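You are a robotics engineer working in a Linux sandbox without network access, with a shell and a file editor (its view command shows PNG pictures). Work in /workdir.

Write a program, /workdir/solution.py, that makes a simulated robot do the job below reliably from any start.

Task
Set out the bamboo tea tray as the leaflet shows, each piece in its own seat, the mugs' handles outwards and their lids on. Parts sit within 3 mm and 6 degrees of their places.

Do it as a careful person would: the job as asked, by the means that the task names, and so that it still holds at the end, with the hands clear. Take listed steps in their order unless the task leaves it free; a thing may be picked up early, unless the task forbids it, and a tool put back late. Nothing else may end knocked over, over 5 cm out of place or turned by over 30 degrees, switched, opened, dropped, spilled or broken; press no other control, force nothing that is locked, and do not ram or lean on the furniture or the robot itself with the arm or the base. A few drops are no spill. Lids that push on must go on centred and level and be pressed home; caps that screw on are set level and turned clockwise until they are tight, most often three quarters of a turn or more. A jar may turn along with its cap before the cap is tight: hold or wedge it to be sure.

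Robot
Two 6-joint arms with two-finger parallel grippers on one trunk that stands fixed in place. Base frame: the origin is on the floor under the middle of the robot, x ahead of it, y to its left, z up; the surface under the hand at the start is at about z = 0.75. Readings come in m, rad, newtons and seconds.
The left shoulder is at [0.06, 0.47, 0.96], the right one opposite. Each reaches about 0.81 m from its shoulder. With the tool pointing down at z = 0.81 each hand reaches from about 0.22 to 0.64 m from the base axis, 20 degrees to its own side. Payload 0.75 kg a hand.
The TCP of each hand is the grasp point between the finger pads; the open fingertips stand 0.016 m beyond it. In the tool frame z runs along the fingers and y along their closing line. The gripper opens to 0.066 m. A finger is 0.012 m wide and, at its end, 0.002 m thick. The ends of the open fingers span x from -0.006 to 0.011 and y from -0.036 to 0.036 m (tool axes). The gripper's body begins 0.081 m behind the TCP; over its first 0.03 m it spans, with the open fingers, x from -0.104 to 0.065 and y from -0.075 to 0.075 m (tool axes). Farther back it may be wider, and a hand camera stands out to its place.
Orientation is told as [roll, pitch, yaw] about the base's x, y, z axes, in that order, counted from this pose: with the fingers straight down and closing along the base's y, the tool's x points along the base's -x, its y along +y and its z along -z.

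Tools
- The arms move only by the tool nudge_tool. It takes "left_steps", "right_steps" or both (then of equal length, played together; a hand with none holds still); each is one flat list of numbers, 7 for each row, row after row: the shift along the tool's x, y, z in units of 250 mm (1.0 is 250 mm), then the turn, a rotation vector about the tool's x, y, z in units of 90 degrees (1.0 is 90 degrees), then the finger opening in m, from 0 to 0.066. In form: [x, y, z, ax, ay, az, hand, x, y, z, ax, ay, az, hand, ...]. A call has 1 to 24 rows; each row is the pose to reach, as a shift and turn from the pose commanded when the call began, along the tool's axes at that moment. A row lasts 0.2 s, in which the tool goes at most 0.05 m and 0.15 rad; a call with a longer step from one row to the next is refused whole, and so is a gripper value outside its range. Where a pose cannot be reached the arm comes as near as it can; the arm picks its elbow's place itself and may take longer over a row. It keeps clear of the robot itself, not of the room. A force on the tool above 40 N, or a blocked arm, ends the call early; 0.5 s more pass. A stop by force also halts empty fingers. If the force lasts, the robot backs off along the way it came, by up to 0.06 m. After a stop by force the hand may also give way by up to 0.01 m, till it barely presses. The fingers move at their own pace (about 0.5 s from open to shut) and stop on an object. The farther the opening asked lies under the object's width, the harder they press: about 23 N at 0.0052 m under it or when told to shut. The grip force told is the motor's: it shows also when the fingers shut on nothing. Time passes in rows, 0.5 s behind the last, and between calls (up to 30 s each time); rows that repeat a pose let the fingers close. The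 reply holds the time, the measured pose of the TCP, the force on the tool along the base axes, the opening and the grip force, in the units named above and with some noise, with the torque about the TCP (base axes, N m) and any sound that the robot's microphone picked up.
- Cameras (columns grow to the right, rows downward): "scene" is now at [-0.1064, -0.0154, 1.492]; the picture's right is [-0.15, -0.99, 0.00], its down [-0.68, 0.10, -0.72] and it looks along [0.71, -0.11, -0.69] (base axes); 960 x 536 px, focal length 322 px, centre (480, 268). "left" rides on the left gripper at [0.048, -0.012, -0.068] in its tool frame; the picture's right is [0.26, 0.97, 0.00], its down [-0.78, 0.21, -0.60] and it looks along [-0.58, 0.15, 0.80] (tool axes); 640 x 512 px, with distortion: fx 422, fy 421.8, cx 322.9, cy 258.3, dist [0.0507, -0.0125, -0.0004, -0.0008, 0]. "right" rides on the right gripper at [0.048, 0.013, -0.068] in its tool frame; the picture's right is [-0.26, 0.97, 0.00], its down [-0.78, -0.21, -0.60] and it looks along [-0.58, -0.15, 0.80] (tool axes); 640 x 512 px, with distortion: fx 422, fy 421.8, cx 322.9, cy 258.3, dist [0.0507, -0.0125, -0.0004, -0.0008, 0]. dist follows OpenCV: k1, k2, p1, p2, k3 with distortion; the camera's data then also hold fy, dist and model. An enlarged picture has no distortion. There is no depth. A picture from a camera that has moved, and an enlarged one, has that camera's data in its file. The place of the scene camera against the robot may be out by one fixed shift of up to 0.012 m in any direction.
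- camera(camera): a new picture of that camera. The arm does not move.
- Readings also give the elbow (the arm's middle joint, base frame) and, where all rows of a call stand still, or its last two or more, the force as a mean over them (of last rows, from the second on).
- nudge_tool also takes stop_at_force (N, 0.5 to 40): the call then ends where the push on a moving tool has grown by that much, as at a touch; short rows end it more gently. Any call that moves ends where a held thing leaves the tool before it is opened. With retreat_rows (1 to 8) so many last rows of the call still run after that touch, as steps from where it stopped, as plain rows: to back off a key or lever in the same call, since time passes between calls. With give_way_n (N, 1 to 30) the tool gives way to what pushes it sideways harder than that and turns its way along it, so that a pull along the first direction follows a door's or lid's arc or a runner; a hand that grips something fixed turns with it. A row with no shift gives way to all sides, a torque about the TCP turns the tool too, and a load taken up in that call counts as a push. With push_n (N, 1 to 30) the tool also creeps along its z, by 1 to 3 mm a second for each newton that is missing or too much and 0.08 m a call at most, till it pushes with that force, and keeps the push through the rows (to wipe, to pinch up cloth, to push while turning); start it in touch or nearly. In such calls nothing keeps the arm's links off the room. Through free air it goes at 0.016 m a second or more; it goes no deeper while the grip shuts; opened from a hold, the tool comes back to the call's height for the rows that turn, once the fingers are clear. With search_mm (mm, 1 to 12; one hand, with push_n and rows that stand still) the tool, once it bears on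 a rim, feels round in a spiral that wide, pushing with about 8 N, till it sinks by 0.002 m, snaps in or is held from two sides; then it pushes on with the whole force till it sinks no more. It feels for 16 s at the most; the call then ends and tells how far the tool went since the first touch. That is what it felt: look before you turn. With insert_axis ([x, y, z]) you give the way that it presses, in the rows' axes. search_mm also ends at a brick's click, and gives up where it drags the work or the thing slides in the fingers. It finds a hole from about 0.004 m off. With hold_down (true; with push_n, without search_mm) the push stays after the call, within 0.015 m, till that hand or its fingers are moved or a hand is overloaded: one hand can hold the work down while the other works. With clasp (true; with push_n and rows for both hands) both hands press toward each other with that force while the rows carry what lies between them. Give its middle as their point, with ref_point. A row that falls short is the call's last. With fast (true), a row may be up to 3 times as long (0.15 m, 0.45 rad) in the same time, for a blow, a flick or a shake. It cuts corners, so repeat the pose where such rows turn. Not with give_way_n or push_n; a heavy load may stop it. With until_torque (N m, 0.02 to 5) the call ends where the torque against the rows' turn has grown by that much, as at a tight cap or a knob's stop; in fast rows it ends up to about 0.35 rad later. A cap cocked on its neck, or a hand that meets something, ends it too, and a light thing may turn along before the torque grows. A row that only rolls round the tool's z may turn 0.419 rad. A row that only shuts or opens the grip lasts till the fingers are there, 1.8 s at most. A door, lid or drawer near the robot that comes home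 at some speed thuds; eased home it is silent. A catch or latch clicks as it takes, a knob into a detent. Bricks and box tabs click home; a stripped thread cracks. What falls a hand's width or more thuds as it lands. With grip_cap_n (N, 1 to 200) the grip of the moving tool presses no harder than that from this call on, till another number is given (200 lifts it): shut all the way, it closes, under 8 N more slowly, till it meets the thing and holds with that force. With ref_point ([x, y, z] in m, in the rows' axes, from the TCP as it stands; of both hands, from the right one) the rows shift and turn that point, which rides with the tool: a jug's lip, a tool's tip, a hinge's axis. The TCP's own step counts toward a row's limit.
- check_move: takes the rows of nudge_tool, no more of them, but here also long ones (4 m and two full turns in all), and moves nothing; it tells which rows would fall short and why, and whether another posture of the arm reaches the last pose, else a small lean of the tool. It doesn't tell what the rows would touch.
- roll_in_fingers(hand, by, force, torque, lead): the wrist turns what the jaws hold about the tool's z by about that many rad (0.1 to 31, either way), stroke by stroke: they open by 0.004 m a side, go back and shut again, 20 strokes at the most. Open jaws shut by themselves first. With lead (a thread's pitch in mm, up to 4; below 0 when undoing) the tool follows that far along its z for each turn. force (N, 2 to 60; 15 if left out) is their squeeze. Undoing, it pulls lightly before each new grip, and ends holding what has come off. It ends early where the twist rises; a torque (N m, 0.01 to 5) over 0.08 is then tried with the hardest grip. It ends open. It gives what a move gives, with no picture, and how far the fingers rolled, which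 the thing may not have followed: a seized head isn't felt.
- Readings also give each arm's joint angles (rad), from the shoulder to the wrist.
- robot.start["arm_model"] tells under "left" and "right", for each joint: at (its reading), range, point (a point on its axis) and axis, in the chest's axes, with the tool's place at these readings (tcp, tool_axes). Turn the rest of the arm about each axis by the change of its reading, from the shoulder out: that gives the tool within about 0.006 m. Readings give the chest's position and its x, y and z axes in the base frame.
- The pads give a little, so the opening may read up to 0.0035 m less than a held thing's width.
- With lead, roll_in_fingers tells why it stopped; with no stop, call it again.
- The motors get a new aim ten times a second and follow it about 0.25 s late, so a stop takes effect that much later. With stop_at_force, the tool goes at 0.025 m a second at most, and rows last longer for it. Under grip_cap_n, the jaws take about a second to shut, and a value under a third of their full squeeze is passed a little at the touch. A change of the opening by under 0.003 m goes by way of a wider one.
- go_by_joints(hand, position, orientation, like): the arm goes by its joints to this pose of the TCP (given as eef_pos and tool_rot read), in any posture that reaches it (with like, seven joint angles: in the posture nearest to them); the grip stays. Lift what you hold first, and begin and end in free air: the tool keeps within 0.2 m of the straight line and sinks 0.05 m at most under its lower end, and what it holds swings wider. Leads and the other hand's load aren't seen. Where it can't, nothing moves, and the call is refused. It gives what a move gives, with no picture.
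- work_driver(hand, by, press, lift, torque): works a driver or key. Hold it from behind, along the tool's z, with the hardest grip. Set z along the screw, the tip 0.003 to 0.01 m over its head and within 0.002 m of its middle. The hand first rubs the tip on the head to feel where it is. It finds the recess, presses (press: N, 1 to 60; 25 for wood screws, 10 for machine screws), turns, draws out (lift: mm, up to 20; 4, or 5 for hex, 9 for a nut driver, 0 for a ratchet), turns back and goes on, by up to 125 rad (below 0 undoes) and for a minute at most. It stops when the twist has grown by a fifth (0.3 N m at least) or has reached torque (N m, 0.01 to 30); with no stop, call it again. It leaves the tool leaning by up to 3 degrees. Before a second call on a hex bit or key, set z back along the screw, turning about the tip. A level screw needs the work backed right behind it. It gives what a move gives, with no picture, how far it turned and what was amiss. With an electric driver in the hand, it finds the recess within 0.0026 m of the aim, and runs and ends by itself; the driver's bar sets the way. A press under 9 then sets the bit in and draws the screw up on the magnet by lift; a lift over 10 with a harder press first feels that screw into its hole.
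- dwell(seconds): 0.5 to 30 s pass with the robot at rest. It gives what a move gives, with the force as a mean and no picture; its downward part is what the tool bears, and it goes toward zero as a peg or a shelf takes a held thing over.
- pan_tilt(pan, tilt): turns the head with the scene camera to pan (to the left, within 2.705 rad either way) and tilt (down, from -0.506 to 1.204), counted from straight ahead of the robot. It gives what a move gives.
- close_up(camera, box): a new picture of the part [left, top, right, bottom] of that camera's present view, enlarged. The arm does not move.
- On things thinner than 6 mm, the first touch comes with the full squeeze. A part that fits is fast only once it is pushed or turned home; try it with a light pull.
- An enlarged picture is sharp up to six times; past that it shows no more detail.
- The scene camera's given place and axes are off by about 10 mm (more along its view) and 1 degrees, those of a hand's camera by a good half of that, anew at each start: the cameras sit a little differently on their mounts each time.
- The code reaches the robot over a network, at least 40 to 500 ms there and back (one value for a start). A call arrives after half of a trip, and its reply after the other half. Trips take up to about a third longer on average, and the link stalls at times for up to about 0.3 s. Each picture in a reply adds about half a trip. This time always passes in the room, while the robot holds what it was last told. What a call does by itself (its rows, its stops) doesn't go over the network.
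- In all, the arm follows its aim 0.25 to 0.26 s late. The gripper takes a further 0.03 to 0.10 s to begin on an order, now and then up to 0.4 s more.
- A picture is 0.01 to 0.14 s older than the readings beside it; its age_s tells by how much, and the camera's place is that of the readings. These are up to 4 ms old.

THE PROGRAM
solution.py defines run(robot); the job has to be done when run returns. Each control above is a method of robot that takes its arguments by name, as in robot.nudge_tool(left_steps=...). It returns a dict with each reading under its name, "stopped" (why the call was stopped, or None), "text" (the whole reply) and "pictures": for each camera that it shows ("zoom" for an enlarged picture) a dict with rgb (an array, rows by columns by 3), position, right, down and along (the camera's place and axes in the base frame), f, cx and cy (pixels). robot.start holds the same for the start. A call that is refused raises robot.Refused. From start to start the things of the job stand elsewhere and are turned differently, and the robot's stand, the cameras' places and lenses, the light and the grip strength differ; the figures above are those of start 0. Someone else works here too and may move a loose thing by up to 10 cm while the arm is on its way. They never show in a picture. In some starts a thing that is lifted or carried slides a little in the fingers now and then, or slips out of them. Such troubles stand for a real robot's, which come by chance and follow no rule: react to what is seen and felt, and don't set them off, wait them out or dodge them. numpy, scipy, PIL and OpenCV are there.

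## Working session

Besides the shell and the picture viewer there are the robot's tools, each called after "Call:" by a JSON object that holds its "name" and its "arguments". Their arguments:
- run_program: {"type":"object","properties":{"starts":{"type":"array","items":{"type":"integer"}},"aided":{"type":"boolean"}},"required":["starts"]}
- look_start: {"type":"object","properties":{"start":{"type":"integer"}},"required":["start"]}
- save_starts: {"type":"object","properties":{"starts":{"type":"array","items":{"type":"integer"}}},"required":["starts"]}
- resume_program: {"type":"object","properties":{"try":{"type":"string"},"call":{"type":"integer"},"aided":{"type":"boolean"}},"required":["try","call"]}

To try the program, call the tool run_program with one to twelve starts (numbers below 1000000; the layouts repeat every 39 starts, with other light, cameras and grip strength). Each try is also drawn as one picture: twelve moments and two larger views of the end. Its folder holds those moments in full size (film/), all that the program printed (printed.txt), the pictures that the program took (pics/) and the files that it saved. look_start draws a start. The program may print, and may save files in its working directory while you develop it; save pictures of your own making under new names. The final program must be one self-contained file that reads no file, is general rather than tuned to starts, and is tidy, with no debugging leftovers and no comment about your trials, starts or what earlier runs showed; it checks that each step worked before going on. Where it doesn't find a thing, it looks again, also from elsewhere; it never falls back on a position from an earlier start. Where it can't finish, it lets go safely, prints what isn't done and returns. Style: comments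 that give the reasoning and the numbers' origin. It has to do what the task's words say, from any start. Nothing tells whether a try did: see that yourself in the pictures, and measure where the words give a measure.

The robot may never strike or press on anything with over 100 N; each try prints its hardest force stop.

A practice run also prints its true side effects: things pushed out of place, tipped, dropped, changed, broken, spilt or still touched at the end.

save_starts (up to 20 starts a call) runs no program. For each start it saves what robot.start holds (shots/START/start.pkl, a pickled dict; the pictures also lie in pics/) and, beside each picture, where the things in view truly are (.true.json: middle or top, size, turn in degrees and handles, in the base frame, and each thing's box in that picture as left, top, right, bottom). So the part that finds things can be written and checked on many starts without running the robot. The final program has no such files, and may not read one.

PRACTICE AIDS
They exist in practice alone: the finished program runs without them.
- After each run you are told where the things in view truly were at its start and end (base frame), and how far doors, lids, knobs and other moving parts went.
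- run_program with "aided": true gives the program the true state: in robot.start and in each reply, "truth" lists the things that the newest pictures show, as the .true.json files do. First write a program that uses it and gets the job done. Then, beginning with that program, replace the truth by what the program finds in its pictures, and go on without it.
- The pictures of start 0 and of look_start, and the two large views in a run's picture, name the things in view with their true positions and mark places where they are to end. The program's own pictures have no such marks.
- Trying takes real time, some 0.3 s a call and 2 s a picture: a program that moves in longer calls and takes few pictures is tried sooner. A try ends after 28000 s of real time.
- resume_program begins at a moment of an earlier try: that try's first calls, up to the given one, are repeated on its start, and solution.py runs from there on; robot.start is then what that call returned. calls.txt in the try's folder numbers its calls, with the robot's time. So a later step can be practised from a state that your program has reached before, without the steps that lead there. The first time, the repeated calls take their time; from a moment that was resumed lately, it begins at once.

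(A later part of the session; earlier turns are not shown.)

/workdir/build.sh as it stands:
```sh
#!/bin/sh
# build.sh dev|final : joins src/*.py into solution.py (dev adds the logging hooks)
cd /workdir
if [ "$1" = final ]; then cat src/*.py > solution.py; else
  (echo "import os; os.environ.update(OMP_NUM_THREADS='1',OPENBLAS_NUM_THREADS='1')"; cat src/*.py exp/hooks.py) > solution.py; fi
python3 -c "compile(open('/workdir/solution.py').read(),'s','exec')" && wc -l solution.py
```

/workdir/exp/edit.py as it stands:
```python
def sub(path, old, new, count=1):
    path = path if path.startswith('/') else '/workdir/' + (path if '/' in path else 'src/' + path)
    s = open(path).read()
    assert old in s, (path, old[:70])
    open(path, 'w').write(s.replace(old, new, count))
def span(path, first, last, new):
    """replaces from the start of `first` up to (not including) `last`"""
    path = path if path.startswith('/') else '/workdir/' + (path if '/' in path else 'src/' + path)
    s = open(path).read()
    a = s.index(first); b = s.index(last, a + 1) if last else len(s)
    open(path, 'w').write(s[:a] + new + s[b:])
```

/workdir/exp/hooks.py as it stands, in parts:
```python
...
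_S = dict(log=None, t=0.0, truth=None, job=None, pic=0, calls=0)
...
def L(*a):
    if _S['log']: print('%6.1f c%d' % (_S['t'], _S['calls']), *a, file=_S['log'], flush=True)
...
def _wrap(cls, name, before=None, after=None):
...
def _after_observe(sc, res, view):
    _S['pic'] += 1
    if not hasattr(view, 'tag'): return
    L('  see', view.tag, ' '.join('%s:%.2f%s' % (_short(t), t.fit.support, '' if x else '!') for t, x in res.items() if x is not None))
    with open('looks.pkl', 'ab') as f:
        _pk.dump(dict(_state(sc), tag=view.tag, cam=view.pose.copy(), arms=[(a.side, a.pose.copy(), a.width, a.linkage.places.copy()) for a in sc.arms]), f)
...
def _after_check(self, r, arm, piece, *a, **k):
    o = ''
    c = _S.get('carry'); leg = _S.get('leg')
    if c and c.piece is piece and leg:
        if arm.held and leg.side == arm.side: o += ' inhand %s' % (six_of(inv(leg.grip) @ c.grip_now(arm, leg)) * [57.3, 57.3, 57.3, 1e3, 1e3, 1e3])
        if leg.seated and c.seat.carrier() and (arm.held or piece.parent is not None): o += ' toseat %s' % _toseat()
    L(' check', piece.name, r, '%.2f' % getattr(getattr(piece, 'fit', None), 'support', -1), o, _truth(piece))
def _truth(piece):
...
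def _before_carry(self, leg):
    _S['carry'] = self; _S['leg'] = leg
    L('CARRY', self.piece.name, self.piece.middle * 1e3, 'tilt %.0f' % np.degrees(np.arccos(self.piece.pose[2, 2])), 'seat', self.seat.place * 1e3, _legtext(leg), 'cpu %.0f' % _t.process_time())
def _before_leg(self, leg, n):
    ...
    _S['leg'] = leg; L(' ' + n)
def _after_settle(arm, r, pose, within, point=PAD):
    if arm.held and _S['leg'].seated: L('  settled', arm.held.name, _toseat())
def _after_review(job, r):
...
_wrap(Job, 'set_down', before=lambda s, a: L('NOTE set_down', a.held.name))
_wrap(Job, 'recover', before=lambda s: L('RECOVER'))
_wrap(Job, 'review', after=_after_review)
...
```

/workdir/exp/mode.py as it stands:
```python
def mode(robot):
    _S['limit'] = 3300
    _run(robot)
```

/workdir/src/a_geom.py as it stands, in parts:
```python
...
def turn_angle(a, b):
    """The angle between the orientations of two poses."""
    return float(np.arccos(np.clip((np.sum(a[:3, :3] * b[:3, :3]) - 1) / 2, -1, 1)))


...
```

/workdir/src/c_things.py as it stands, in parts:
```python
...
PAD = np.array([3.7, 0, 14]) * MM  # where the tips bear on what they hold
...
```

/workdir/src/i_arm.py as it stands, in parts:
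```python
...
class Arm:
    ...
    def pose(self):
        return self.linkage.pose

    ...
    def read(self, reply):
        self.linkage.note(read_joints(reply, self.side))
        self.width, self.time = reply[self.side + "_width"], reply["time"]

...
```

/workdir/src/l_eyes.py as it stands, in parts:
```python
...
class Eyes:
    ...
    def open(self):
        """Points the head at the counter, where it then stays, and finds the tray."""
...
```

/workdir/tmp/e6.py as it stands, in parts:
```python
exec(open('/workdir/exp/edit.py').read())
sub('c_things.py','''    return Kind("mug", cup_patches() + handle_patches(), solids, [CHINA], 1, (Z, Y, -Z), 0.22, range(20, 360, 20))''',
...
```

```bash
cd /workdir && python3 - <<'E'
exec(open('/workdir/exp/edit.py').read())
f='exp/hooks.py'
s=open(f).read()
s=s.replace("'seat', self.seat.place * 1e3,","'seat', getattr(self.seat, 'place', np.zeros(3)) * 1e3,")
s=s.replace("def _after_settle(arm, r, pose, within, point=PAD):\n    if arm.held and _S['leg'].seated:","def _after_settle(arm, r, *a, **k):\n    if arm.held and _S['leg'].seated:")
s=s.replace("t.fit.support, '' if x","t.fit.presence, '' if x")
s=s.replace("getattr(getattr(piece, 'fit', None), 'support', -1)","getattr(getattr(piece, 'fit', None), 'presence', -1)")
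s=s.replace("_wrap(Job, 'recover',","""_wrap(Job, 'clearing_route', after=lambda s, r, seats: L('NOTE clearing', r and r[0].piece.name, 'cpu %.1f' % _S['dt']))
_wrap(Moves, 'look_for', after=lambda s, r, p: L('NOTE look_for', p.name, r))
def _b_handle(s, v, m, o): _S['mugpose'] = m.pose.copy(), m.oriented
def _a_handle(s, r, v, m, o):
    a = np.degrees(turn_angle(_S['mugpose'][0], m.pose))
    if a > 2 or m.oriented != _S['mugpose'][1]: L('NOTE handle' if a > 8 else '  handle', 'turned %.1f' % a, m.oriented)
_wrap(Scene, 'read_handle', before=_b_handle, after=_a_handle)
_wrap(Job, 'recover',""")
open(f,'w').write(s)
E
cat src/i_arm.py; cat exp/sum.sh; cat exp/ck.sh
```

```text
# --------------------------------------------------------------------------
# Moving an arm.  Paths are laid out in joint readings, and each joint is aimed
# beyond its goal by as much as weight and friction will hold it back.
# --------------------------------------------------------------------------

class Trouble(Exception):
    """A step did not go as planned; the scene has to be looked at anew."""


class Lag:
    """How far each joint comes to rest from its aim: a sag, less a band along the way it moved.

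    Both grow with the weight's torque.  The usual values (mrad, and mrad per N m) are from
    stepping each joint to and fro; they are refined after every move through free air.
    """

    USUAL = np.array([[0, 0, 2.5, 0], [1.1, 3.28, 8, 1.55], [-2, 2.4, 3, 1.8],
                      [0, 10, 3, 5], [-1, 9, 3.5, 5], [0, 20, 4.5, 0]]) * 1e-3
    SPREAD = 0.2 * np.abs(USUAL) + [1e-3, 0, 3e-4, 0]
    DRIFT = np.array([0.2, 0.7, 0.5, 0.3, 0.3, 0.3]) * 1e-3  # what the model misses, per 0.2 rad
    SCATTER = np.array([1.5, 2, 4.5, 3, 4, 4]) * 1e-3  # of the same move, made many times

    def __init__(self):
        self.values = self.USUAL.copy()
        self.cov = self.SPREAD[:, None] ** 2 * np.eye(4)

    @staticmethod
    def terms(torques, ways):
        return np.column_stack([np.ones(6), torques, -ways, -ways * np.abs(torques)])

    def at(self, torques, ways):
        return np.sum(self.terms(torques, ways) * self.values, axis=1)

    def learn(self, torques, ways, lag, travel):
        self.cov[:, [0, 2], [0, 2]] += self.DRIFT[:, None] ** 2 * min(travel / 0.2 + 0.1, 2)
        terms = self.terms(torques, ways) * np.abs(ways)[:, None]
        carried = np.einsum("jab,jb->ja", self.cov, terms)
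        gain = carried / (np.sum(carried * terms, axis=1) + self.SCATTER ** 2)[:, None]
        self.values += gain * np.clip(lag - self.at(torques, ways), -0.01, 0.01)[:, None]
        self.cov -= gain[:, :, None] * carried[:, None]


def read_joints(reading, side):
    """Joint angles from both readings, whose noise (0.6 mrad; 1 mrad and 0.3 mm) is independent."""
    joints = np.array(reading[side + "_joint angles"])[[0, 1, 3, 4, 5, 6]] * READING_SIGN[side]
    return blended(side, joints, read_pose(reading, side), np.repeat([1e-3, 0.3 * MM], 3))


def blended(side, joints, pose, noise):
    tool, axes, places = chain(side, joints)
    slopes = np.linalg.solve(twist_map(tool), joint_twists(axes, places)) / noise[:, None]
    miss = six_of(inv(tool) @ pose) / noise
    return joints + np.linalg.solve(slopes.T @ slopes + np.eye(6) / 6e-4 ** 2, slopes.T @ miss)


@functools.lru_cache(maxsize=8)
def finger_mesh(opening):
    return Mesh(both_fingers(finger_patches(), opening))


@functools.lru_cache(maxsize=8)
def finger_root_mesh(opening):
    """The roots are rounded along x, which shows this close to the lens."""
    (low_x, inner, low_z), (high_x, outer, high_z) = FINGER_ROOT
    outline = oblong((low_x + high_x) / 2, (low_z + high_z) / 2, high_x - low_x, high_z - low_z, 9.9)
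    return Mesh(both_fingers(lofted([np.insert(outline, 1, y, axis=1) for y in (outer, inner)], BLACK),
                             opening))


class Arm:
    # Joint changes that move the fingertips by under 0.2 mm are not worth the friction's scatter.
    DEADBAND = np.array([0.4, 0.6, 0.5, 1.2, 1.0, 2.0]) * 1e-3
    TRAVEL, APPROACH, CREEP = 30 * MM, 10 * MM, 2.5 * MM  # per row of 0.2 s

    def __init__(self, robot, belief, side):
        self.robot, self.side = robot, side
        self.linkage = Linkage(belief, side, read_joints(robot.start, side))
        self.mount = inv(chain(side, self.joints)[0]) @ told_pose(robot.start["pictures"][side])
        self.camera = Frame(belief)
        self.camera.put(self.pose @ self.mount, spreads(0.6 * DEG, [4 * MM, 4 * MM, 8 * MM]),
                        self.linkage)
        self.wide = View(robot.start["pictures"][side], self.camera)
        self.lag = Lag()
        self.aim = self.joints  # what the motors were last told, as joint angles
        self.opening = self.width = WIDE_OPEN  # as asked, and as read
        self.held, self.held_width = None, 0.0
        self.time = 0.0

    @property
    def joints(self):
        return self.linkage.joints

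    @property
    def pose(self):
        return self.linkage.pose

    def fingers(self):
        return Body(finger_mesh(round(max(self.width, 0), 4)), self.pose)

    def veils(self):
        """The arm's parts, as far as they hide things."""
        parts = [Body(HANDS[self.side], self.pose, True),
                 Body(finger_root_mesh(round(self.width, 3)), self.pose, True)]
        for start, end in zip(self.linkage.places[1:3], self.linkage.places[2:4]):
            parts.append(Body(LIMB, pose_of(upright_turn(unit(end - start)).T, start), True))
        return parts + [self.fingers()]

    def read(self, reply):
        self.linkage.note(read_joints(reply, self.side))
        self.width, self.time = reply[self.side + "_width"], reply["time"]

    def view(self, point=None):
        """A picture from the hand, enlarged to some 0.25 m about a point if one is given.

        Its told place is the arm's freshest and finest reading.
        """
        if point is None:
            picture = self.robot.camera(camera=self.side)["pictures"][self.side]
        else:
            focal = np.clip(self.wide.local(point)[2] * self.wide.size[0] / 0.25, 500, 1900)
            box = self.wide.box_about(point, focal)
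            picture = self.robot.close_up(camera=self.side, box=box)["pictures"]["zoom"]
        told = told_pose(picture) @ inv(self.mount)
        self.linkage.note(blended(self.side, self.joints, told, np.repeat([1e-4, 0.03 * MM], 3)))
        return View(picture, self.camera)

    def jump(self, joints):
        """Goes through free air by the robot's own path, after which the aim is exactly known."""
        pose = chain(self.side, joints)[0]
        angles = Rotation.from_matrix(pose[:3, :3] @ FINGERS_DOWN).as_euler("xyz")
        reply = self.robot.go_by_joints(
            hand=self.side, position=pose[:3, 3].tolist(), orientation=angles.tolist(),
            like=np.insert(joints * READING_SIGN[self.side], 2, 0).tolist())
        self.aim = joints
        self.read(reply)

    def play(self, aims):
        """Sends aims as rows, cut so that none passes the limits of 0.05 m and 0.15 rad."""
        poses, rows, aims = [chain(self.side, self.aim)[0]], [], list(np.clip(aims, *JOINT_RANGE))
        for start, end in zip([self.aim] + aims, aims):
            pose = chain(self.side, end)[0]
            parts = int(max(np.linalg.norm(pose[:3, 3] - poses[-1][:3, 3]) / 0.046,
                            turn_angle(pose, poses[-1]) / 0.135)) + 1
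            rows += list(np.linspace(start, end, parts + 1)[1:])
            poses.append(pose)
        while rows:
            back = inv(chain(self.side, self.aim)[0])
            steps = [six_of(back @ chain(self.side, row)[0]) for row in rows[:24]]
            steps = list(itertools.takewhile(lambda step: np.linalg.norm(step[:3]) < 1.5, steps))
            numbers = [float(number) for step in steps for number in
                       (*step[3:] / 0.25, *step[:3] / (np.pi / 2), self.opening)]
            try:
                reply = self.robot.nudge_tool(**{self.side + "_steps": numbers})
            except self.robot.Refused as refusal:
                raise Trouble(str(refusal)) from None
            self.aim, rows = rows[len(steps) - 1], rows[len(steps):]
            self.read(reply)
            # The hand trails by some 20 mm at most; a stop or a pose out of reach moves the aim itself.
            trail = six_of(inv(chain(self.side, self.aim)[0]) @ chain(self.side, self.joints)[0])
            if reply["stopped"] or np.linalg.norm(trail / np.repeat([0.2, 45 * MM], 3)) > 1:
                self.aim = self.joints
                raise Trouble(reply["stopped"] or f"the {self.side} arm did not follow")
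        if self.has_lost_it():
            raise Trouble(f"the {self.held.name} left the {self.side} hand")

    def has_lost_it(self):
        """A piece that swivels between the pads changes their width too, but not by so much."""
        return self.held and self.width < min(0.4 * self.held_width, self.held_width - 1 * MM)

    def aim_for(self, joints, ways):
        return joints - self.lag.at(weight_torques(*chain(self.side, joints), self.linkage.load), ways)

    def move(self, path, pace, free=True):
        """Passes through some joint readings, and comes to rest on the last.

        A joint that is left straining creeps on for seconds, so the last row takes the strain off.
        """
        points = [self.joints]
        for end in path:
            a, b = chain(self.side, points[-1])[0], chain(self.side, end)[0]
            parts = max(np.linalg.norm(b[:3, 3] - a[:3, 3]) / pace,
                        max(turn_angle(a, b), np.abs(end - points[-1]).max()) / (4 * pace))
            marks = np.linspace(0, 1, int(parts + 0.9) + 1)[1:]
            if pace > self.APPROACH and len(marks):  # ease out, lest the arm cut the corner
                marks = np.append(marks[:-1], 1 - np.array([0.35, 0.08, 0]) / len(marks))
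            points += [points[-1] + mark * (end - points[-1]) for mark in marks]
        points = np.array(points + [path[-1]])
        moving = np.ptp(points, axis=0) > self.DEADBAND
        ways, aims = np.zeros(6), []
        for start, end in zip(points, points[1:]):
            ways = np.where(np.abs(end - start) > 1e-5, np.sign(end - start), ways) * moving
            if not aims and pace <= self.APPROACH:
                aims.append(self.aim_for(start, ways))
            aims.append(self.aim_for(end, ways))
        self.play(aims + aims[-1:] + [self.aim_for(path[-1], np.zeros(6))])
        if free and np.array_equal(np.clip(aims[-1], *JOINT_RANGE), aims[-1]):
            self.lag.learn(self.linkage.torques, ways, self.joints - aims[-1],
                           np.ptp(points, axis=0).max())

    def glide(self, poses, pace, free=True):
        """Takes the hand along straight lines through some true poses."""
        path, last = [], self.pose
        for pose in poses:
            parts = int(np.linalg.norm(pose[:3, 3] - last[:3, 3]) / min(pace, 15 * MM)
                        + turn_angle(pose, last) / 0.1) + 1
            path += [self.linkage.readings_for(between(last, pose, (k + 1) / parts))[0]
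                     for k in range(parts)]
            last = pose
        self.move(path, pace, free)

    def miss(self, pose, point=PAD):
        """From where a point of the hand is to where it would be at a pose."""
        return apply(pose, point) - apply(self.pose, point)

    def settle(self, pose, within, point=PAD, rounds=4):
        """Corrects in small steps till a point of the hand is sideways close enough to its place."""
        for _ in range(rounds):
            miss = self.miss(pose, point)
            if np.linalg.norm(miss[:2]) > within or abs(miss[2]) > 1.3 * MM:
                self.glide([pose], self.APPROACH)

    def reach_in(self, near, pose):
        """Brings the open fingers about a thing, without pressing on if one lands on it."""
        self.settle(near, 1.2 * MM, rounds=2)
        self.glide([pose], 1.5 * self.CREEP, free=False)
        if np.linalg.norm(self.miss(pose)) > 6 * MM:
            raise Trouble(f"the {self.side} hand was held up")
        self.settle(pose, 1.2 * MM, rounds=2)

    def set_fingers(self, opening):
        self.opening = float(np.clip(opening, 0, WIDE_OPEN))
        self.play([self.aim] * 2)

    def let_go(self, opening):
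        self.held, self.linkage.load = None, 0.0
        self.set_fingers(opening)
#!/bin/sh
# sum.sh run : one line for each carry, with the count of settles (pecks) and the troubles
awk '/CARRY|SEATED|TROUBLE|NO ROUTE|NOTE|STOPPED|REFUSED|SURVEY|END|Error/ {if(n) printf "@%dp\n", n; n=0; print} /settled/ {n++}' runs/$1/log.txt | grep -v "SEATED\|SURVEY missing \[\]\|NOTE fingers True\|hunt \[\]\|NOTE inspect" | sed -e 's/  */ /g' -e 's/\[ /[/g' -e 's/ \]/]/g' -e 's/\.[0-9]\([] ]\)/\1/g' -e 's/\.\([] ]\)/\1/g' -e 's/ seat \[[^]]*\]//' -e 's/pad\[[^]]*\] //g' -e 's/ cpu [0-9]*//' -e 's/ *[0-9]* c/c/' -e 's/CARRY //' -e 's/NOTE //' -e 's/ tilt 0//' -e 's/ seat drop 0//' -e 's/ cost / /g' -e 's/ lean / /g' -e 's/right /R/g' -e 's/left /L/g' | cut -c1-${W:-130} | awk '{k=$0; sub(/^c[0-9]* /,"",k); gsub(/[-0-9]/,"",k); if(k ~ /TROUBLE|NO ROUTE|SURVEY|hunt/ || prevT){ c[k]++; if(c[k]>2){prevT=(k ~ /TROUBLE/); sk++; next} } prevT=(k ~ /TROUBLE/); if(sk){printf " (..%d)", sk; sk=0}; if($0 ~ /^@/) printf " %s", $0; else printf "\n%s", $0} END{print ""}'
#!/bin/sh
# ck.sh run from to [pattern] : compact raw log
awk -v a=$2 -v b=$3 '{n=substr($2,2)+0} n>=a&&n<=b' runs/$1/log.txt | grep -E "${4:-check|settled|TROUBLE|NOTE|CARRY|fingers|found|STOP}" | sed -e 's/  */ /g' -e 's/\[ /[/g' -e 's/ \]/]/g' -e 's/^ *[0-9.]* //' -e 's/ check [a-z ]* \([TF]\)[a-z]*/ \1/' -e 's/settled [a-z ]*/S /' -e 's/inhand /h/' -e 's/toseat /s/' -e 's/est-true /e/' | cut -c1-${W:-150}
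```

```bash
cd /workdir && cat src/f_belief.py | sed -n 1,212p; free -m; ls runs | tail -20; du -sh runs
```

```text
# --------------------------------------------------------------------------
# The estimate.  The hands lie degrees and millimetres from where they are read
# and the seats leave less than a millimetre, so one Kalman filter holds all
# that is uncertain: the arms' errors, the cameras' mounts and every pose.
# Each picture measures the things in it relative to its camera.
# --------------------------------------------------------------------------

def spreads(turns, shifts, about=np.zeros(3)):
    """The covariance of a pose that may turn about a point and shift by so much."""
    carry = np.eye(6)
    carry[3:, :3] = skew(about)
    sizes = np.concatenate([np.broadcast_to(turns, 3), np.broadcast_to(shifts, 3)])
    return carry * sizes ** 2 @ carry.T


class Belief:
    SIZE = 210  # 2 arms of 24 numbers; 3 cameras, 3 boards and 20 pieces of 6

    def __init__(self):
        self.cov = np.zeros((self.SIZE, self.SIZE))
        self.nodes, self.used = [], 0

    def claim(self, node, count):
        self.nodes.append(node)
        self.used += count
        return slice(self.used - count, self.used)

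    def reset(self, columns, cov):
        self.cov[columns] = self.cov[:, columns] = 0
        self.cov[columns, columns] = cov

    @staticmethod
    def link(camera, frame):
        """How a frame moves against a camera, along its own axes, as the estimate changes."""
        return np.linalg.solve(twist_map(frame.pose), frame.sway() - camera.sway())

    def doubt(self, camera, frame):
        link = self.link(camera, frame)
        return link @ self.cov @ link.T

    def absorb(self, camera, frame, fit, floor):
        """Takes in a fit; floor is the error that no number of edge points averages out."""
        seen = inv(camera.pose) @ fit.pose
        temper = np.linalg.inv(np.eye(6) + fit.info @ floor)
        info, pull = temper @ fit.info, temper @ fit.pull
        total = np.zeros(self.SIZE)
        for attempt in range(4):
            link = self.link(camera, frame)
            miss = six_of(inv(frame.pose) @ camera.pose @ seen) + link @ total
            carried = self.cov @ link.T
            gain = carried @ np.linalg.inv(np.eye(6) + info @ link @ carried)
            step = gain @ (info @ miss + pull) - total
            total += step
            settled = attempt == 3 or np.abs(step).max() < 0.002
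            if settled:
                self.cov -= gain @ info @ carried.T
                self.cov = (self.cov + self.cov.T) / 2
            for node in self.nodes:
                node.correct(step[node.columns])
            if settled:
                return


class Frame:
    """An uncertain pose that may ride on another."""

    def __init__(self, belief):
        self.belief, self.columns = belief, belief.claim(self, 6)
        self.parent, self.local = None, np.eye(4)

    @property
    def pose(self):
        return self.local if self.parent is None else self.parent.pose @ self.local

    def put(self, pose, cov, parent=None, beside=None):
        """Sets the pose, known to cov against the parent or else against the frame it was found beside."""
        self.parent = parent
        self.local = pose.copy() if parent is None else inv(parent.pose) @ pose
        self.belief.reset(self.columns, cov)
        if beside is not None and parent is None:
            link, whole = np.linalg.solve(twist_map(pose), beside.sway()), self.belief.cov
            whole[self.columns] += link @ whole
            whole[:, self.columns] += whole @ link.T

    def loosen(self, cov):
        self.belief.cov[self.columns, self.columns] += cov

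    def sway(self):
        """The twist of the frame for a change of each number of the estimate."""
        sway = np.zeros((6, Belief.SIZE)) if self.parent is None else self.parent.sway()
        sway[:, self.columns] += twist_map(self.pose)
        return sway

    def correct(self, step):
        """Moves the frame.  Its doubt stays put in space, lest a common shift seem measured."""
        if step.any():
            self.local = self.local @ small_pose(step)
            back, cov = twist_map(inv(small_pose(step))), self.belief.cov
            cov[self.columns] = back @ cov[self.columns]
            cov[:, self.columns] = cov[:, self.columns] @ back.T


class Thing(Frame):
    """A board or a piece.  It is `known` while pictures confirm its estimated pose."""

    veil = False

    def __init__(self, belief, kind):
        super().__init__(belief)
        self.kind, self.mesh, self.name = kind, kind.mesh, kind.name
        self.known = False
        self.merit = 0.0  # of the best fit by which it was told from other things
        self.misses = 0  # pictures in a row that should have shown it and did not
        self.lodged = False  # down in its seat, which leaves it little play
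        self.oriented = False  # its print or its handle has been seen, so no other turn would fit
        self.tried_grips = []  # since it was last set down as planned

    @property
    def middle(self):
        return apply(self.pose, self.mesh.middle)

    def slack(self, turns, shifts):
        return spreads(turns, shifts, self.mesh.middle)

    def nudge(self, mm):
        """The covariance of a push by about so many mm.

        Held, a thing slides along the pads and swivels about their closing line.  Level or
        seated, it mostly slides over its ground; propped up, it may move in any way.
        """
        size = mm * MM
        angle = size / max(self.mesh.radius, 30 * MM)
        if isinstance(self.parent, Linkage):
            frame, turns, shifts = self.parent.pose @ pose_of(pos=PAD), (0.35, 1, 0.35), (0.7, 0.15, 0.7)
        else:
            level = max(rest @ self.pose[2, :3] for rest in self.kind.rests) > np.cos(6 * DEG)
            rise = 0.02 if self.kind.is_board else 0.2 if level or self.lodged else 1
            frame, turns, shifts = pose_of(pos=self.middle), (rise, rise, 1), (1, 1, rise)
        link = twist_map(inv(self.pose) @ frame)
        return link @ spreads(angle * np.array(turns), size * np.array(shifts)) @ link.T

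    def put(self, pose, cov, parent=None, beside=None):
        super().put(pose, cov, parent, beside)
        self.known, self.misses, self.lodged = True, 0, False

    def forget(self):
        self.put(self.pose, self.nudge(3.0))
        self.known = self.oriented = False


class Linkage:
    """Where a hand truly is, given its joints' readings.

    Each joint has an offset and gives under the torque on it, the shoulder is mounted a
    little off, and a rest ("play") changes as the arm moves.  The spreads are those that
    came out of fitting this model to pictures of the tray from many postures.
    """

    OFFSET = np.array([1.2, 0.6, 0.6, 3.0, 1.8, 2.2]) * DEG
    GIVE = np.full(6, 0.005)  # rad per N m
    PLAY = np.array([0.9, 1.0, 1.2, 2.0, 2.0, 2.0]) * 1e-3
    MOUNT = np.repeat([0.003, 1.5 * MM], 3)

    def __init__(self, belief, side, joints):
        self.belief, self.side, self.columns = belief, side, belief.claim(self, 24)
        belief.reset(self.columns,
                     np.diag(np.concatenate([self.OFFSET, self.GIVE, self.PLAY, self.MOUNT]) ** 2))
        self.errors = np.zeros((4, 6))
        self.joints, self.load = joints, 0.0
        self.correct(np.zeros(24))

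    def at(self, joints):
        """The true pose at these readings, with the joints' axes, places and torques."""
        offset, give, play, mount = self.errors
        torques = weight_torques(*chain(self.side, joints), self.load)
        pose, axes, places = chain(self.side, joints + offset + give * torques + play)
        foot = pose_of(pos=SHOULDER[self.side])
        return foot @ small_pose(mount) @ inv(foot) @ pose, axes, places, torques

    def readings_for(self, pose):
        """The readings at which the hand truly has a pose, and the reach to spare."""
        offset, give, play, mount = self.errors
        foot = pose_of(pos=SHOULDER[self.side])
        angles, spare = joints_for(self.side, foot @ inv(small_pose(mount)) @ inv(foot) @ pose)
        joints = angles - offset - play
        return joints - give * weight_torques(*chain(self.side, joints), self.load), spare

    def correct(self, step):
        self.errors += step.reshape(4, 6)
        self.pose, self.axes, self.places, self.torques = self.at(self.joints)

    def sway(self):
        sway = np.zeros((6, Belief.SIZE))
        twists = joint_twists(self.axes, self.places)
        sway[:, self.columns] = np.hstack([twists, twists * self.torques, twists,
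                                           twist_map(pose_of(pos=SHOULDER[self.side]))])
        return sway

    def note(self, joints):
        """Takes a new reading; the play is forgotten the more, the farther the arm went."""
        travel = np.abs(joints - self.joints).max()
        kept = np.exp(-travel / 0.25 - min(travel / 0.1, 0.05))
        play = slice(self.columns.start + 12, self.columns.start + 18)
        cov = self.belief.cov
        cov[play] *= kept
        cov[:, play] *= kept
        cov[play, play] += np.diag((1 - kept ** 2) * self.PLAY ** 2)
        self.errors[2] *= kept
        self.joints = joints
        self.correct(np.zeros(24))
               total        used        free      shared  buff/cache   available
Mem:            3987         354        3468          13         401        3632
Swap:              0           0           0
012_start1
012_start2
013_start10
013_start2
013_start3
013_start6
014_start10
014_start11
014_start13
014_start2
014_start3
014_start6
014_start8
014_start9
015_start0
015_start11
015_start14
015_start18
015_start5
015_start9
3.6G	runs
```

```bash
cd /workdir; df -h /workdir | tail -1; ./build.sh dev; sed -i 's/= 3300/= 2400/' exp/mode.py; cat exp/mode.py; ls STOP
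```

```text
/dev/vda        252G  5.3G   76G   7% /
3398 solution.py
def mode(robot):
    _S['limit'] = 2400
    _run(robot)
ls: cannot access 'STOP': No such file or directory
```

Call:
{"name": "run_program", "arguments": {"starts": [0,1,2,4,5,6,14,18], "aided": true}}

```text
start 0: the program ran to its end; ended at 2400 s after 1334 calls; force stops 0; side effects: none; picture: runs/016_start0/film.png
truly, at the start (base frame, m): bamboo tea tray middle [0.54, 0.005, 0.77], turned -90.0 degrees; infuser mug middle [0.643, 0.481, 0.794], turned 110.0 degrees; tea infuser middle [0.523, 0.533, 0.782], turned 150.0 degrees; wooden mug lid middle [0.358, 0.243, 0.77], turned 158.0 degrees; tray spoon middle [0.437, 0.302, 0.764], turned 9.0 degrees; infuser mug middle [0.646, 0.246, 0.801], turned 0.0 degrees; tea infuser middle [0.407, 0.452, 0.787], turned 39.0 degrees; wooden mug lid middle [0.371, -0.012, 0.764], turned -171.0 degrees; tray spoon middle [0.615, 0.322, 0.771], turned -90.0 degrees; tea organiser middle [0.64, -0.312, 0.778], turned -90.0 degrees; divider middle [0.485, -0.222, 0.784], turned -90.0 degrees; milk portion middle [0.485, -0.33, 0.771], turned -90.0 degrees; divider middle [0.485, -0.272, 0.784], turned -90.0 degrees; milk portion middle [0.485, -0.4, 0.771], turned -90.0 degrees; breakfast tea carton middle [0.701, -0.148, 0.782], turned 21.0 degrees; masala tea carton middle [0.399, -0.473, 0.763], turned -136.0 degrees
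truly, at the end (base frame, m): bamboo tea tray middle [0.503, 0.008, 0.77], turned -90.0 degrees; infuser mug middle [0.442, 0.119, 0.801], turned 90.0 degrees; tea infuser middle [0.444, 0.104, 0.823], turned 103.0 degrees; wooden mug lid middle [0.444, 0.105, 0.863], turned -108.0 degrees; tray spoon middle [0.454, 0.032, 0.767], turned -90.0 degrees; infuser mug middle [0.441, -0.103, 0.801], turned -91.0 degrees; tea infuser middle [0.443, -0.087, 0.823], turned -66.0 degrees; wooden mug lid middle [0.443, -0.087, 0.863], turned 142.0 degrees; tray spoon middle [0.451, -0.018, 0.767], turned -90.0 degrees; tea organiser middle [0.579, 0.003, 0.776], turned -90.0 degrees; divider middle [0.579, 0.027, 0.786], turned -90.0 degrees; milk portion middle [0.534, -0.121, 0.769], turned 77.0 degrees; divider middle [0.579, -0.022, 0.786], turned -90.0 degrees; milk portion middle [0.592, -0.121, 0.769], turned 95.0 degrees; breakfast tea carton middle [0.58, 0.052, 0.792], turned 90.0 degrees; masala tea carton middle [0.577, 0.002, 0.792], turned -90.0 degrees
SystemError: time limit

start 1: the program ran to its end; ended at 1658 s after 1005 calls; force stops 0; side effects: none; picture: runs/016_start1/film.png
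truly, at the start (base frame, m): bamboo tea tray middle [0.44, -0.095, 0.77], turned -90.0 degrees; infuser mug middle [0.575, 0.363, 0.793], turned -44.0 degrees; tea infuser middle [0.345, 0.14, 0.79], turned 92.0 degrees; wooden mug lid middle [0.259, 0.05, 0.764], turned 169.0 degrees; tray spoon middle [0.303, 0.23, 0.765], turned -114.0 degrees; infuser mug middle [0.627, 0.135, 0.797], turned -107.0 degrees; tea infuser middle [0.475, 0.165, 0.79], turned -13.0 degrees; wooden mug lid middle [0.251, 0.318, 0.769], turned 175.0 degrees; tray spoon middle [0.507, 0.232, 0.771], turned 88.0 degrees; tea organiser middle [0.54, -0.412, 0.778], turned -90.0 degrees; divider middle [0.385, -0.322, 0.784], turned -90.0 degrees; milk portion middle [0.385, -0.43, 0.771], turned -90.0 degrees; divider middle [0.385, -0.372, 0.784], turned -90.0 degrees; milk portion middle [0.307, -0.592, 0.763], turned 6.0 degrees; breakfast tea carton middle [0.465, -0.412, 0.79], turned -90.0 degrees; masala tea carton middle [0.465, -0.49, 0.79], turned -90.0 degrees
truly, at the end (base frame, m): bamboo tea tray middle [0.44, -0.095, 0.77], turned -90.0 degrees; infuser mug middle [0.378, -0.206, 0.801], turned -90.0 degrees; tea infuser middle [0.381, -0.189, 0.823], turned 121.0 degrees; wooden mug lid middle [0.381, -0.189, 0.863], turned 34.0 degrees; tray spoon middle [0.39, -0.119, 0.767], turned -90.0 degrees; infuser mug middle [0.377, 0.017, 0.801], turned 90.0 degrees; tea infuser middle [0.376, 0.002, 0.823], turned 89.0 degrees; wooden mug lid middle [0.377, 0.001, 0.863], turned -141.0 degrees; tray spoon middle [0.39, -0.071, 0.767], turned -90.0 degrees; tea organiser middle [0.516, -0.098, 0.776], turned 90.0 degrees; divider middle [0.515, -0.073, 0.786], turned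 90.0 degrees; milk portion middle [0.53, -0.222, 0.769], turned 57.0 degrees; divider middle [0.516, -0.123, 0.786], turned 90.0 degrees; milk portion middle [0.471, -0.223, 0.769], turned 117.0 degrees; breakfast tea carton middle [0.514, -0.049, 0.792], turned 90.0 degrees; masala tea carton middle [0.515, -0.098, 0.792], turned 90.0 degrees

start 2: the program ran to its end; ended at 2407 s after 1244 calls; force stops 0; side effects: tt mug0 is still touched; picture: runs/016_start2/film.png
truly, at the start (base frame, m): bamboo tea tray middle [0.44, -0.045, 0.77], turned -90.0 degrees; infuser mug middle [0.552, 0.428, 0.793], turned -165.0 degrees; tea infuser middle [0.436, 0.192, 0.79], turned 170.0 degrees; wooden mug lid middle [0.274, 0.374, 0.772], turned 15.0 degrees; tray spoon middle [0.355, 0.272, 0.771], turned -90.0 degrees; infuser mug middle [0.548, 0.192, 0.801], turned 90.0 degrees; tea infuser middle [0.419, 0.434, 0.782], turned -5.0 degrees; wooden mug lid middle [0.325, 0.196, 0.772], turned -90.0 degrees; tray spoon middle [0.548, 0.339, 0.764], turned 98.0 degrees; tea organiser middle [0.54, -0.362, 0.778], turned -90.0 degrees; divider middle [0.385, -0.272, 0.784], turned -90.0 degrees; milk portion middle [0.238, -0.105, 0.763], turned 81.0 degrees; divider middle [0.385, -0.322, 0.784], turned -90.0 degrees; milk portion middle [0.294, -0.54, 0.763], turned -146.0 degrees; breakfast tea carton middle [0.465, -0.362, 0.79], turned -90.0 degrees; masala tea carton middle [0.465, -0.44, 0.79], turned -90.0 degrees
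truly, at the end (base frame, m): bamboo tea tray middle [0.44, -0.045, 0.77], turned -90.0 degrees; infuser mug middle [0.377, 0.069, 0.812], turned 94.0 degrees; tea infuser middle [0.436, 0.192, 0.79], turned 170.0 degrees; wooden mug lid middle [0.378, -0.14, 0.863], turned -179.0 degrees; tray spoon middle [0.39, -0.02, 0.767], turned -90.0 degrees; infuser mug middle [0.379, -0.156, 0.801], turned -89.0 degrees; tea infuser middle [0.379, -0.139, 0.823], turned 106.0 degrees; wooden mug lid middle [0.325, 0.196, 0.772], turned -90.0 degrees; tray spoon middle [0.391, -0.069, 0.767], turned -89.0 degrees; tea organiser middle [0.516, -0.048, 0.776], turned -90.0 degrees; divider middle [0.516, -0.023, 0.786], turned 90.0 degrees; milk portion middle [0.473, -0.173, 0.769], turned 127.0 degrees; divider middle [0.516, -0.073, 0.786], turned 90.0 degrees; milk portion middle [0.531, -0.172, 0.769], turned 30.0 degrees; breakfast tea carton middle [0.516, 0.002, 0.792], turned 89.0 degrees; masala tea carton middle [0.515, -0.046, 0.792], turned 90.0 degrees
SystemError: time limit

start 4: the program ran to its end; ended at 2187 s after 1121 calls; force stops 0; side effects: none; picture: runs/016_start4/film.png
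truly, at the start (base frame, m): bamboo tea tray middle [0.49, -0.095, 0.77], turned -90.0 degrees; infuser mug middle [0.592, 0.362, 0.797], turned -35.0 degrees; tea infuser middle [0.464, 0.359, 0.786], turned 12.0 degrees; wooden mug lid middle [0.308, 0.311, 0.77], turned -89.0 degrees; tray spoon middle [0.378, 0.172, 0.764], turned -4.0 degrees; infuser mug middle [0.596, 0.146, 0.801], turned 0.0 degrees; tea infuser middle [0.443, 0.127, 0.79], turned 89.0 degrees; wooden mug lid middle [0.306, 0.138, 0.77], turned 20.0 degrees; tray spoon middle [0.629, 0.243, 0.761], turned 81.0 degrees; tea organiser middle [0.59, -0.412, 0.778], turned -90.0 degrees; divider middle [0.435, -0.322, 0.784], turned -90.0 degrees; milk portion middle [0.435, -0.43, 0.771], turned -90.0 degrees; divider middle [0.435, -0.372, 0.784], turned -90.0 degrees; milk portion middle [0.355, -0.591, 0.763], turned -85.0 degrees; breakfast tea carton middle [0.671, -0.25, 0.782], turned -50.0 degrees; masala tea carton middle [0.515, -0.49, 0.79], turned -90.0 degrees
truly, at the end (base frame, m): bamboo tea tray middle [0.454, -0.1, 0.77], turned -91.0 degrees; infuser mug middle [0.394, 0.011, 0.801], turned 89.0 degrees; tea infuser middle [0.394, -0.006, 0.823], turned -178.0 degrees; wooden mug lid middle [0.389, -0.193, 0.863], turned 33.0 degrees; tray spoon middle [0.404, -0.075, 0.767], turned -90.0 degrees; infuser mug middle [0.391, -0.211, 0.801], turned -91.0 degrees; tea infuser middle [0.39, -0.193, 0.823], turned -123.0 degrees; wooden mug lid middle [0.393, -0.006, 0.863], turned -162.0 degrees; tray spoon middle [0.404, -0.123, 0.767], turned -91.0 degrees; tea organiser middle [0.529, -0.105, 0.776], turned 89.0 degrees; divider middle [0.528, -0.13, 0.786], turned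 89.0 degrees; milk portion middle [0.543, -0.229, 0.769], turned -46.0 degrees; divider middle [0.529, -0.081, 0.786], turned 89.0 degrees; milk portion middle [0.485, -0.229, 0.769], turned -27.0 degrees; breakfast tea carton middle [0.529, -0.054, 0.792], turned -91.0 degrees; masala tea carton middle [0.529, -0.106, 0.792], turned 89.0 degrees

start 5: the program ran to its end; ended at 2402 s after 1344 calls; force stops 0; side effects: none; picture: runs/016_start5/film.png
truly, at the start (base frame, m): bamboo tea tray middle [0.59, 0.105, 0.77], turned -90.0 degrees; infuser mug middle [0.708, 0.521, 0.801], turned 110.0 degrees; tea infuser middle [0.598, 0.567, 0.782], turned 170.0 degrees; wooden mug lid middle [0.449, 0.549, 0.77], turned -64.0 degrees; tray spoon middle [0.463, 0.391, 0.766], turned 61.0 degrees; infuser mug middle [0.696, 0.346, 0.801], turned 0.0 degrees; tea infuser middle [0.399, 0.223, 0.782], turned 47.0 degrees; wooden mug lid middle [0.411, 0.119, 0.764], turned -42.0 degrees; tray spoon middle [0.665, 0.422, 0.771], turned -90.0 degrees; tea organiser middle [0.69, -0.212, 0.778], turned -90.0 degrees; divider middle [0.535, -0.122, 0.784], turned -90.0 degrees; milk portion middle [0.535, -0.23, 0.771], turned -90.0 degrees; divider middle [0.535, -0.172, 0.784], turned -90.0 degrees; milk portion middle [0.45, -0.341, 0.768], turned 11.0 degrees; breakfast tea carton middle [0.615, -0.212, 0.79], turned -90.0 degrees; masala tea carton middle [0.615, -0.29, 0.79], turned -90.0 degrees
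truly, at the end (base frame, m): bamboo tea tray middle [0.551, 0.109, 0.77], turned -90.0 degrees; infuser mug middle [0.49, 0.22, 0.801], turned 89.0 degrees; tea infuser middle [0.598, 0.567, 0.782], turned 170.0 degrees; wooden mug lid middle [0.449, 0.549, 0.77], turned -64.0 degrees; tray spoon middle [0.502, 0.131, 0.767], turned -90.0 degrees; infuser mug middle [0.489, -0.005, 0.801], turned -90.0 degrees; tea infuser middle [0.49, 0.009, 0.823], turned -48.0 degrees; wooden mug lid middle [0.401, 0.119, 0.764], turned -45.0 degrees; tray spoon middle [0.501, 0.085, 0.767], turned -90.0 degrees; tea organiser middle [0.627, 0.104, 0.776], turned -90.0 degrees; divider middle [0.627, 0.129, 0.786], turned 90.0 degrees; milk portion middle [0.641, -0.019, 0.769], turned -124.0 degrees; divider middle [0.627, 0.079, 0.786], turned 90.0 degrees; milk portion middle [0.582, -0.02, 0.769], turned 125.0 degrees; breakfast tea carton middle [0.628, 0.152, 0.792], turned -90.0 degrees; masala tea carton middle [0.628, 0.103, 0.792], turned 91.0 degrees
SystemError: time limit

start 6: the program ran to its end; ended at 2404 s after 783 calls; force stops 0; side effects: none; picture: runs/016_start6/film.png
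truly, at the start (base frame, m): bamboo tea tray middle [0.49, 0.105, 0.77], turned -90.0 degrees; infuser mug middle [0.549, 0.452, 0.801], turned -97.0 degrees; tea infuser middle [0.556, 0.584, 0.782], turned -179.0 degrees; wooden mug lid middle [0.322, 0.502, 0.772], turned -128.0 degrees; tray spoon middle [0.465, 0.539, 0.761], turned -173.0 degrees; infuser mug middle [0.596, 0.346, 0.801], turned 0.0 degrees; tea infuser middle [0.477, 0.346, 0.79], turned -90.0 degrees; wooden mug lid middle [0.316, 0.16, 0.764], turned -7.0 degrees; tray spoon middle [0.681, 0.362, 0.756], turned -175.0 degrees; tea organiser middle [0.59, -0.212, 0.778], turned -90.0 degrees; divider middle [0.435, -0.122, 0.784], turned -90.0 degrees; milk portion middle [0.325, -0.395, 0.763], turned -94.0 degrees; divider middle [0.435, -0.172, 0.784], turned -90.0 degrees; milk portion middle [0.435, -0.3, 0.771], turned -90.0 degrees; breakfast tea carton middle [0.515, -0.212, 0.79], turned -90.0 degrees; masala tea carton middle [0.515, -0.29, 0.79], turned -90.0 degrees
truly, at the end (base frame, m): bamboo tea tray middle [0.451, 0.107, 0.77], turned -90.0 degrees; infuser mug middle [0.578, 0.45, 0.801], turned -101.0 degrees; tea infuser middle [0.556, 0.584, 0.782], turned -179.0 degrees; wooden mug lid middle [0.322, 0.502, 0.772], turned -128.0 degrees; tray spoon middle [0.402, 0.132, 0.767], turned -90.0 degrees; infuser mug middle [0.596, 0.346, 0.801], turned 0.0 degrees; tea infuser middle [0.477, 0.346, 0.79], turned -90.0 degrees; wooden mug lid middle [0.302, 0.16, 0.764], turned -9.0 degrees; tray spoon middle [0.681, 0.362, 0.756], turned -175.0 degrees; tea organiser middle [0.403, -0.035, 0.787], turned -116.0 degrees; divider middle [0.435, -0.122, 0.784], turned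 -90.0 degrees; milk portion middle [0.541, -0.021, 0.769], turned 144.0 degrees; divider middle [0.435, -0.172, 0.784], turned -90.0 degrees; milk portion middle [0.483, -0.021, 0.769], turned 143.0 degrees; breakfast tea carton middle [0.515, -0.212, 0.79], turned -90.0 degrees; masala tea carton middle [0.515, -0.29, 0.79], turned -90.0 degrees
SystemError: time limit

start 14: the program ran to its end; ended at 1995 s after 1192 calls; force stops 2, the hardest at 40 N; side effects: none; picture: runs/016_start14/film.png
truly, at the start (base frame, m): bamboo tea tray middle [0.49, -0.095, 0.77], turned -90.0 degrees; infuser mug middle [0.613, 0.273, 0.801], turned 25.0 degrees; tea infuser middle [0.548, 0.147, 0.79], turned 65.0 degrees; wooden mug lid middle [0.375, 0.298, 0.772], turned -90.0 degrees; tray spoon middle [0.333, 0.199, 0.763], turned 122.0 degrees; infuser mug middle [0.705, 0.122, 0.788], turned 33.0 degrees; tea infuser middle [0.313, -0.127, 0.782], turned -115.0 degrees; wooden mug lid middle [0.502, 0.427, 0.764], turned -131.0 degrees; tray spoon middle [0.375, 0.387, 0.756], turned -76.0 degrees; tea organiser middle [0.59, -0.412, 0.778], turned -90.0 degrees; divider middle [0.435, -0.322, 0.784], turned -90.0 degrees; milk portion middle [0.435, -0.43, 0.771], turned -90.0 degrees; divider middle [0.435, -0.372, 0.784], turned -90.0 degrees; milk portion middle [0.326, -0.584, 0.763], turned -109.0 degrees; breakfast tea carton middle [0.515, -0.412, 0.79], turned -90.0 degrees; masala tea carton middle [0.515, -0.49, 0.79], turned -90.0 degrees
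truly, at the end (base frame, m): bamboo tea tray middle [0.449, -0.1, 0.77], turned -91.0 degrees; infuser mug middle [0.387, -0.211, 0.801], turned -91.0 degrees; tea infuser middle [0.39, -0.002, 0.823], turned 36.0 degrees; wooden mug lid middle [0.388, -0.196, 0.863], turned -33.0 degrees; tray spoon middle [0.399, -0.122, 0.767], turned -90.0 degrees; infuser mug middle [0.389, 0.014, 0.801], turned 89.0 degrees; tea infuser middle [0.387, -0.195, 0.823], turned -132.0 degrees; wooden mug lid middle [0.391, -0.003, 0.863], turned 31.0 degrees; tray spoon middle [0.399, -0.075, 0.767], turned -91.0 degrees; tea organiser middle [0.524, -0.104, 0.776], turned 89.0 degrees; divider middle [0.524, -0.129, 0.786], turned 89.0 degrees; milk portion middle [0.537, -0.229, 0.769], turned -59.0 degrees; divider middle [0.524, -0.079, 0.786], turned 89.0 degrees; milk portion middle [0.479, -0.228, 0.769], turned -51.0 degrees; breakfast tea carton middle [0.523, -0.054, 0.792], turned 89.0 degrees; masala tea carton middle [0.524, -0.105, 0.792], turned 89.0 degrees

start 18: the program ran to its end; ended at 1567 s after 951 calls; force stops 0; side effects: none; picture: runs/016_start18/film.png
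truly, at the start (base frame, m): bamboo tea tray middle [0.44, 0.005, 0.77], turned -90.0 degrees; infuser mug middle [0.546, 0.398, 0.801], turned 0.0 degrees; tea infuser middle [0.567, 0.53, 0.782], turned 168.0 degrees; wooden mug lid middle [0.305, 0.43, 0.772], turned 115.0 degrees; tray spoon middle [0.307, 0.245, 0.764], turned 91.0 degrees; infuser mug middle [0.546, 0.246, 0.801], turned 0.0 degrees; tea infuser middle [0.405, 0.41, 0.79], turned -70.0 degrees; wooden mug lid middle [0.244, 0.084, 0.764], turned -51.0 degrees; tray spoon middle [0.515, 0.322, 0.771], turned -90.0 degrees; tea organiser middle [0.641, -0.078, 0.77], turned -71.0 degrees; divider middle [0.385, -0.222, 0.784], turned -90.0 degrees; milk portion middle [0.28, -0.156, 0.763], turned -103.0 degrees; divider middle [0.385, -0.272, 0.784], turned -90.0 degrees; milk portion middle [0.301, -0.498, 0.763], turned 168.0 degrees; breakfast tea carton middle [0.465, -0.312, 0.79], turned -90.0 degrees; masala tea carton middle [0.465, -0.39, 0.79], turned -90.0 degrees
truly, at the end (base frame, m): bamboo tea tray middle [0.44, 0.005, 0.77], turned -90.0 degrees; infuser mug middle [0.378, 0.116, 0.801], turned 90.0 degrees; tea infuser middle [0.378, 0.1, 0.823], turned 52.0 degrees; wooden mug lid middle [0.38, -0.09, 0.863], turned -161.0 degrees; tray spoon middle [0.391, 0.03, 0.767], turned -91.0 degrees; infuser mug middle [0.379, -0.107, 0.801], turned -90.0 degrees; tea infuser middle [0.38, -0.09, 0.823], turned 64.0 degrees; wooden mug lid middle [0.377, 0.101, 0.863], turned -72.0 degrees; tray spoon middle [0.391, -0.02, 0.767], turned -90.0 degrees; tea organiser middle [0.515, 0.0, 0.776], turned -90.0 degrees; milk portion middle [0.472, -0.123, 0.769], turned -59.0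 degrees; divider middle [0.515, -0.025, 0.786], turned 90.0 degrees; milk portion middle [0.53, -0.124, 0.769], turned -13.0 degrees; breakfast tea carton middle [0.516, 0.049, 0.792], turned 89.0 degrees; masala tea carton middle [0.515, -0.001, 0.792], turned 88.0 degrees; mint tea carton middle [0.516, -0.049, 0.792], turned 90.0 degrees
```

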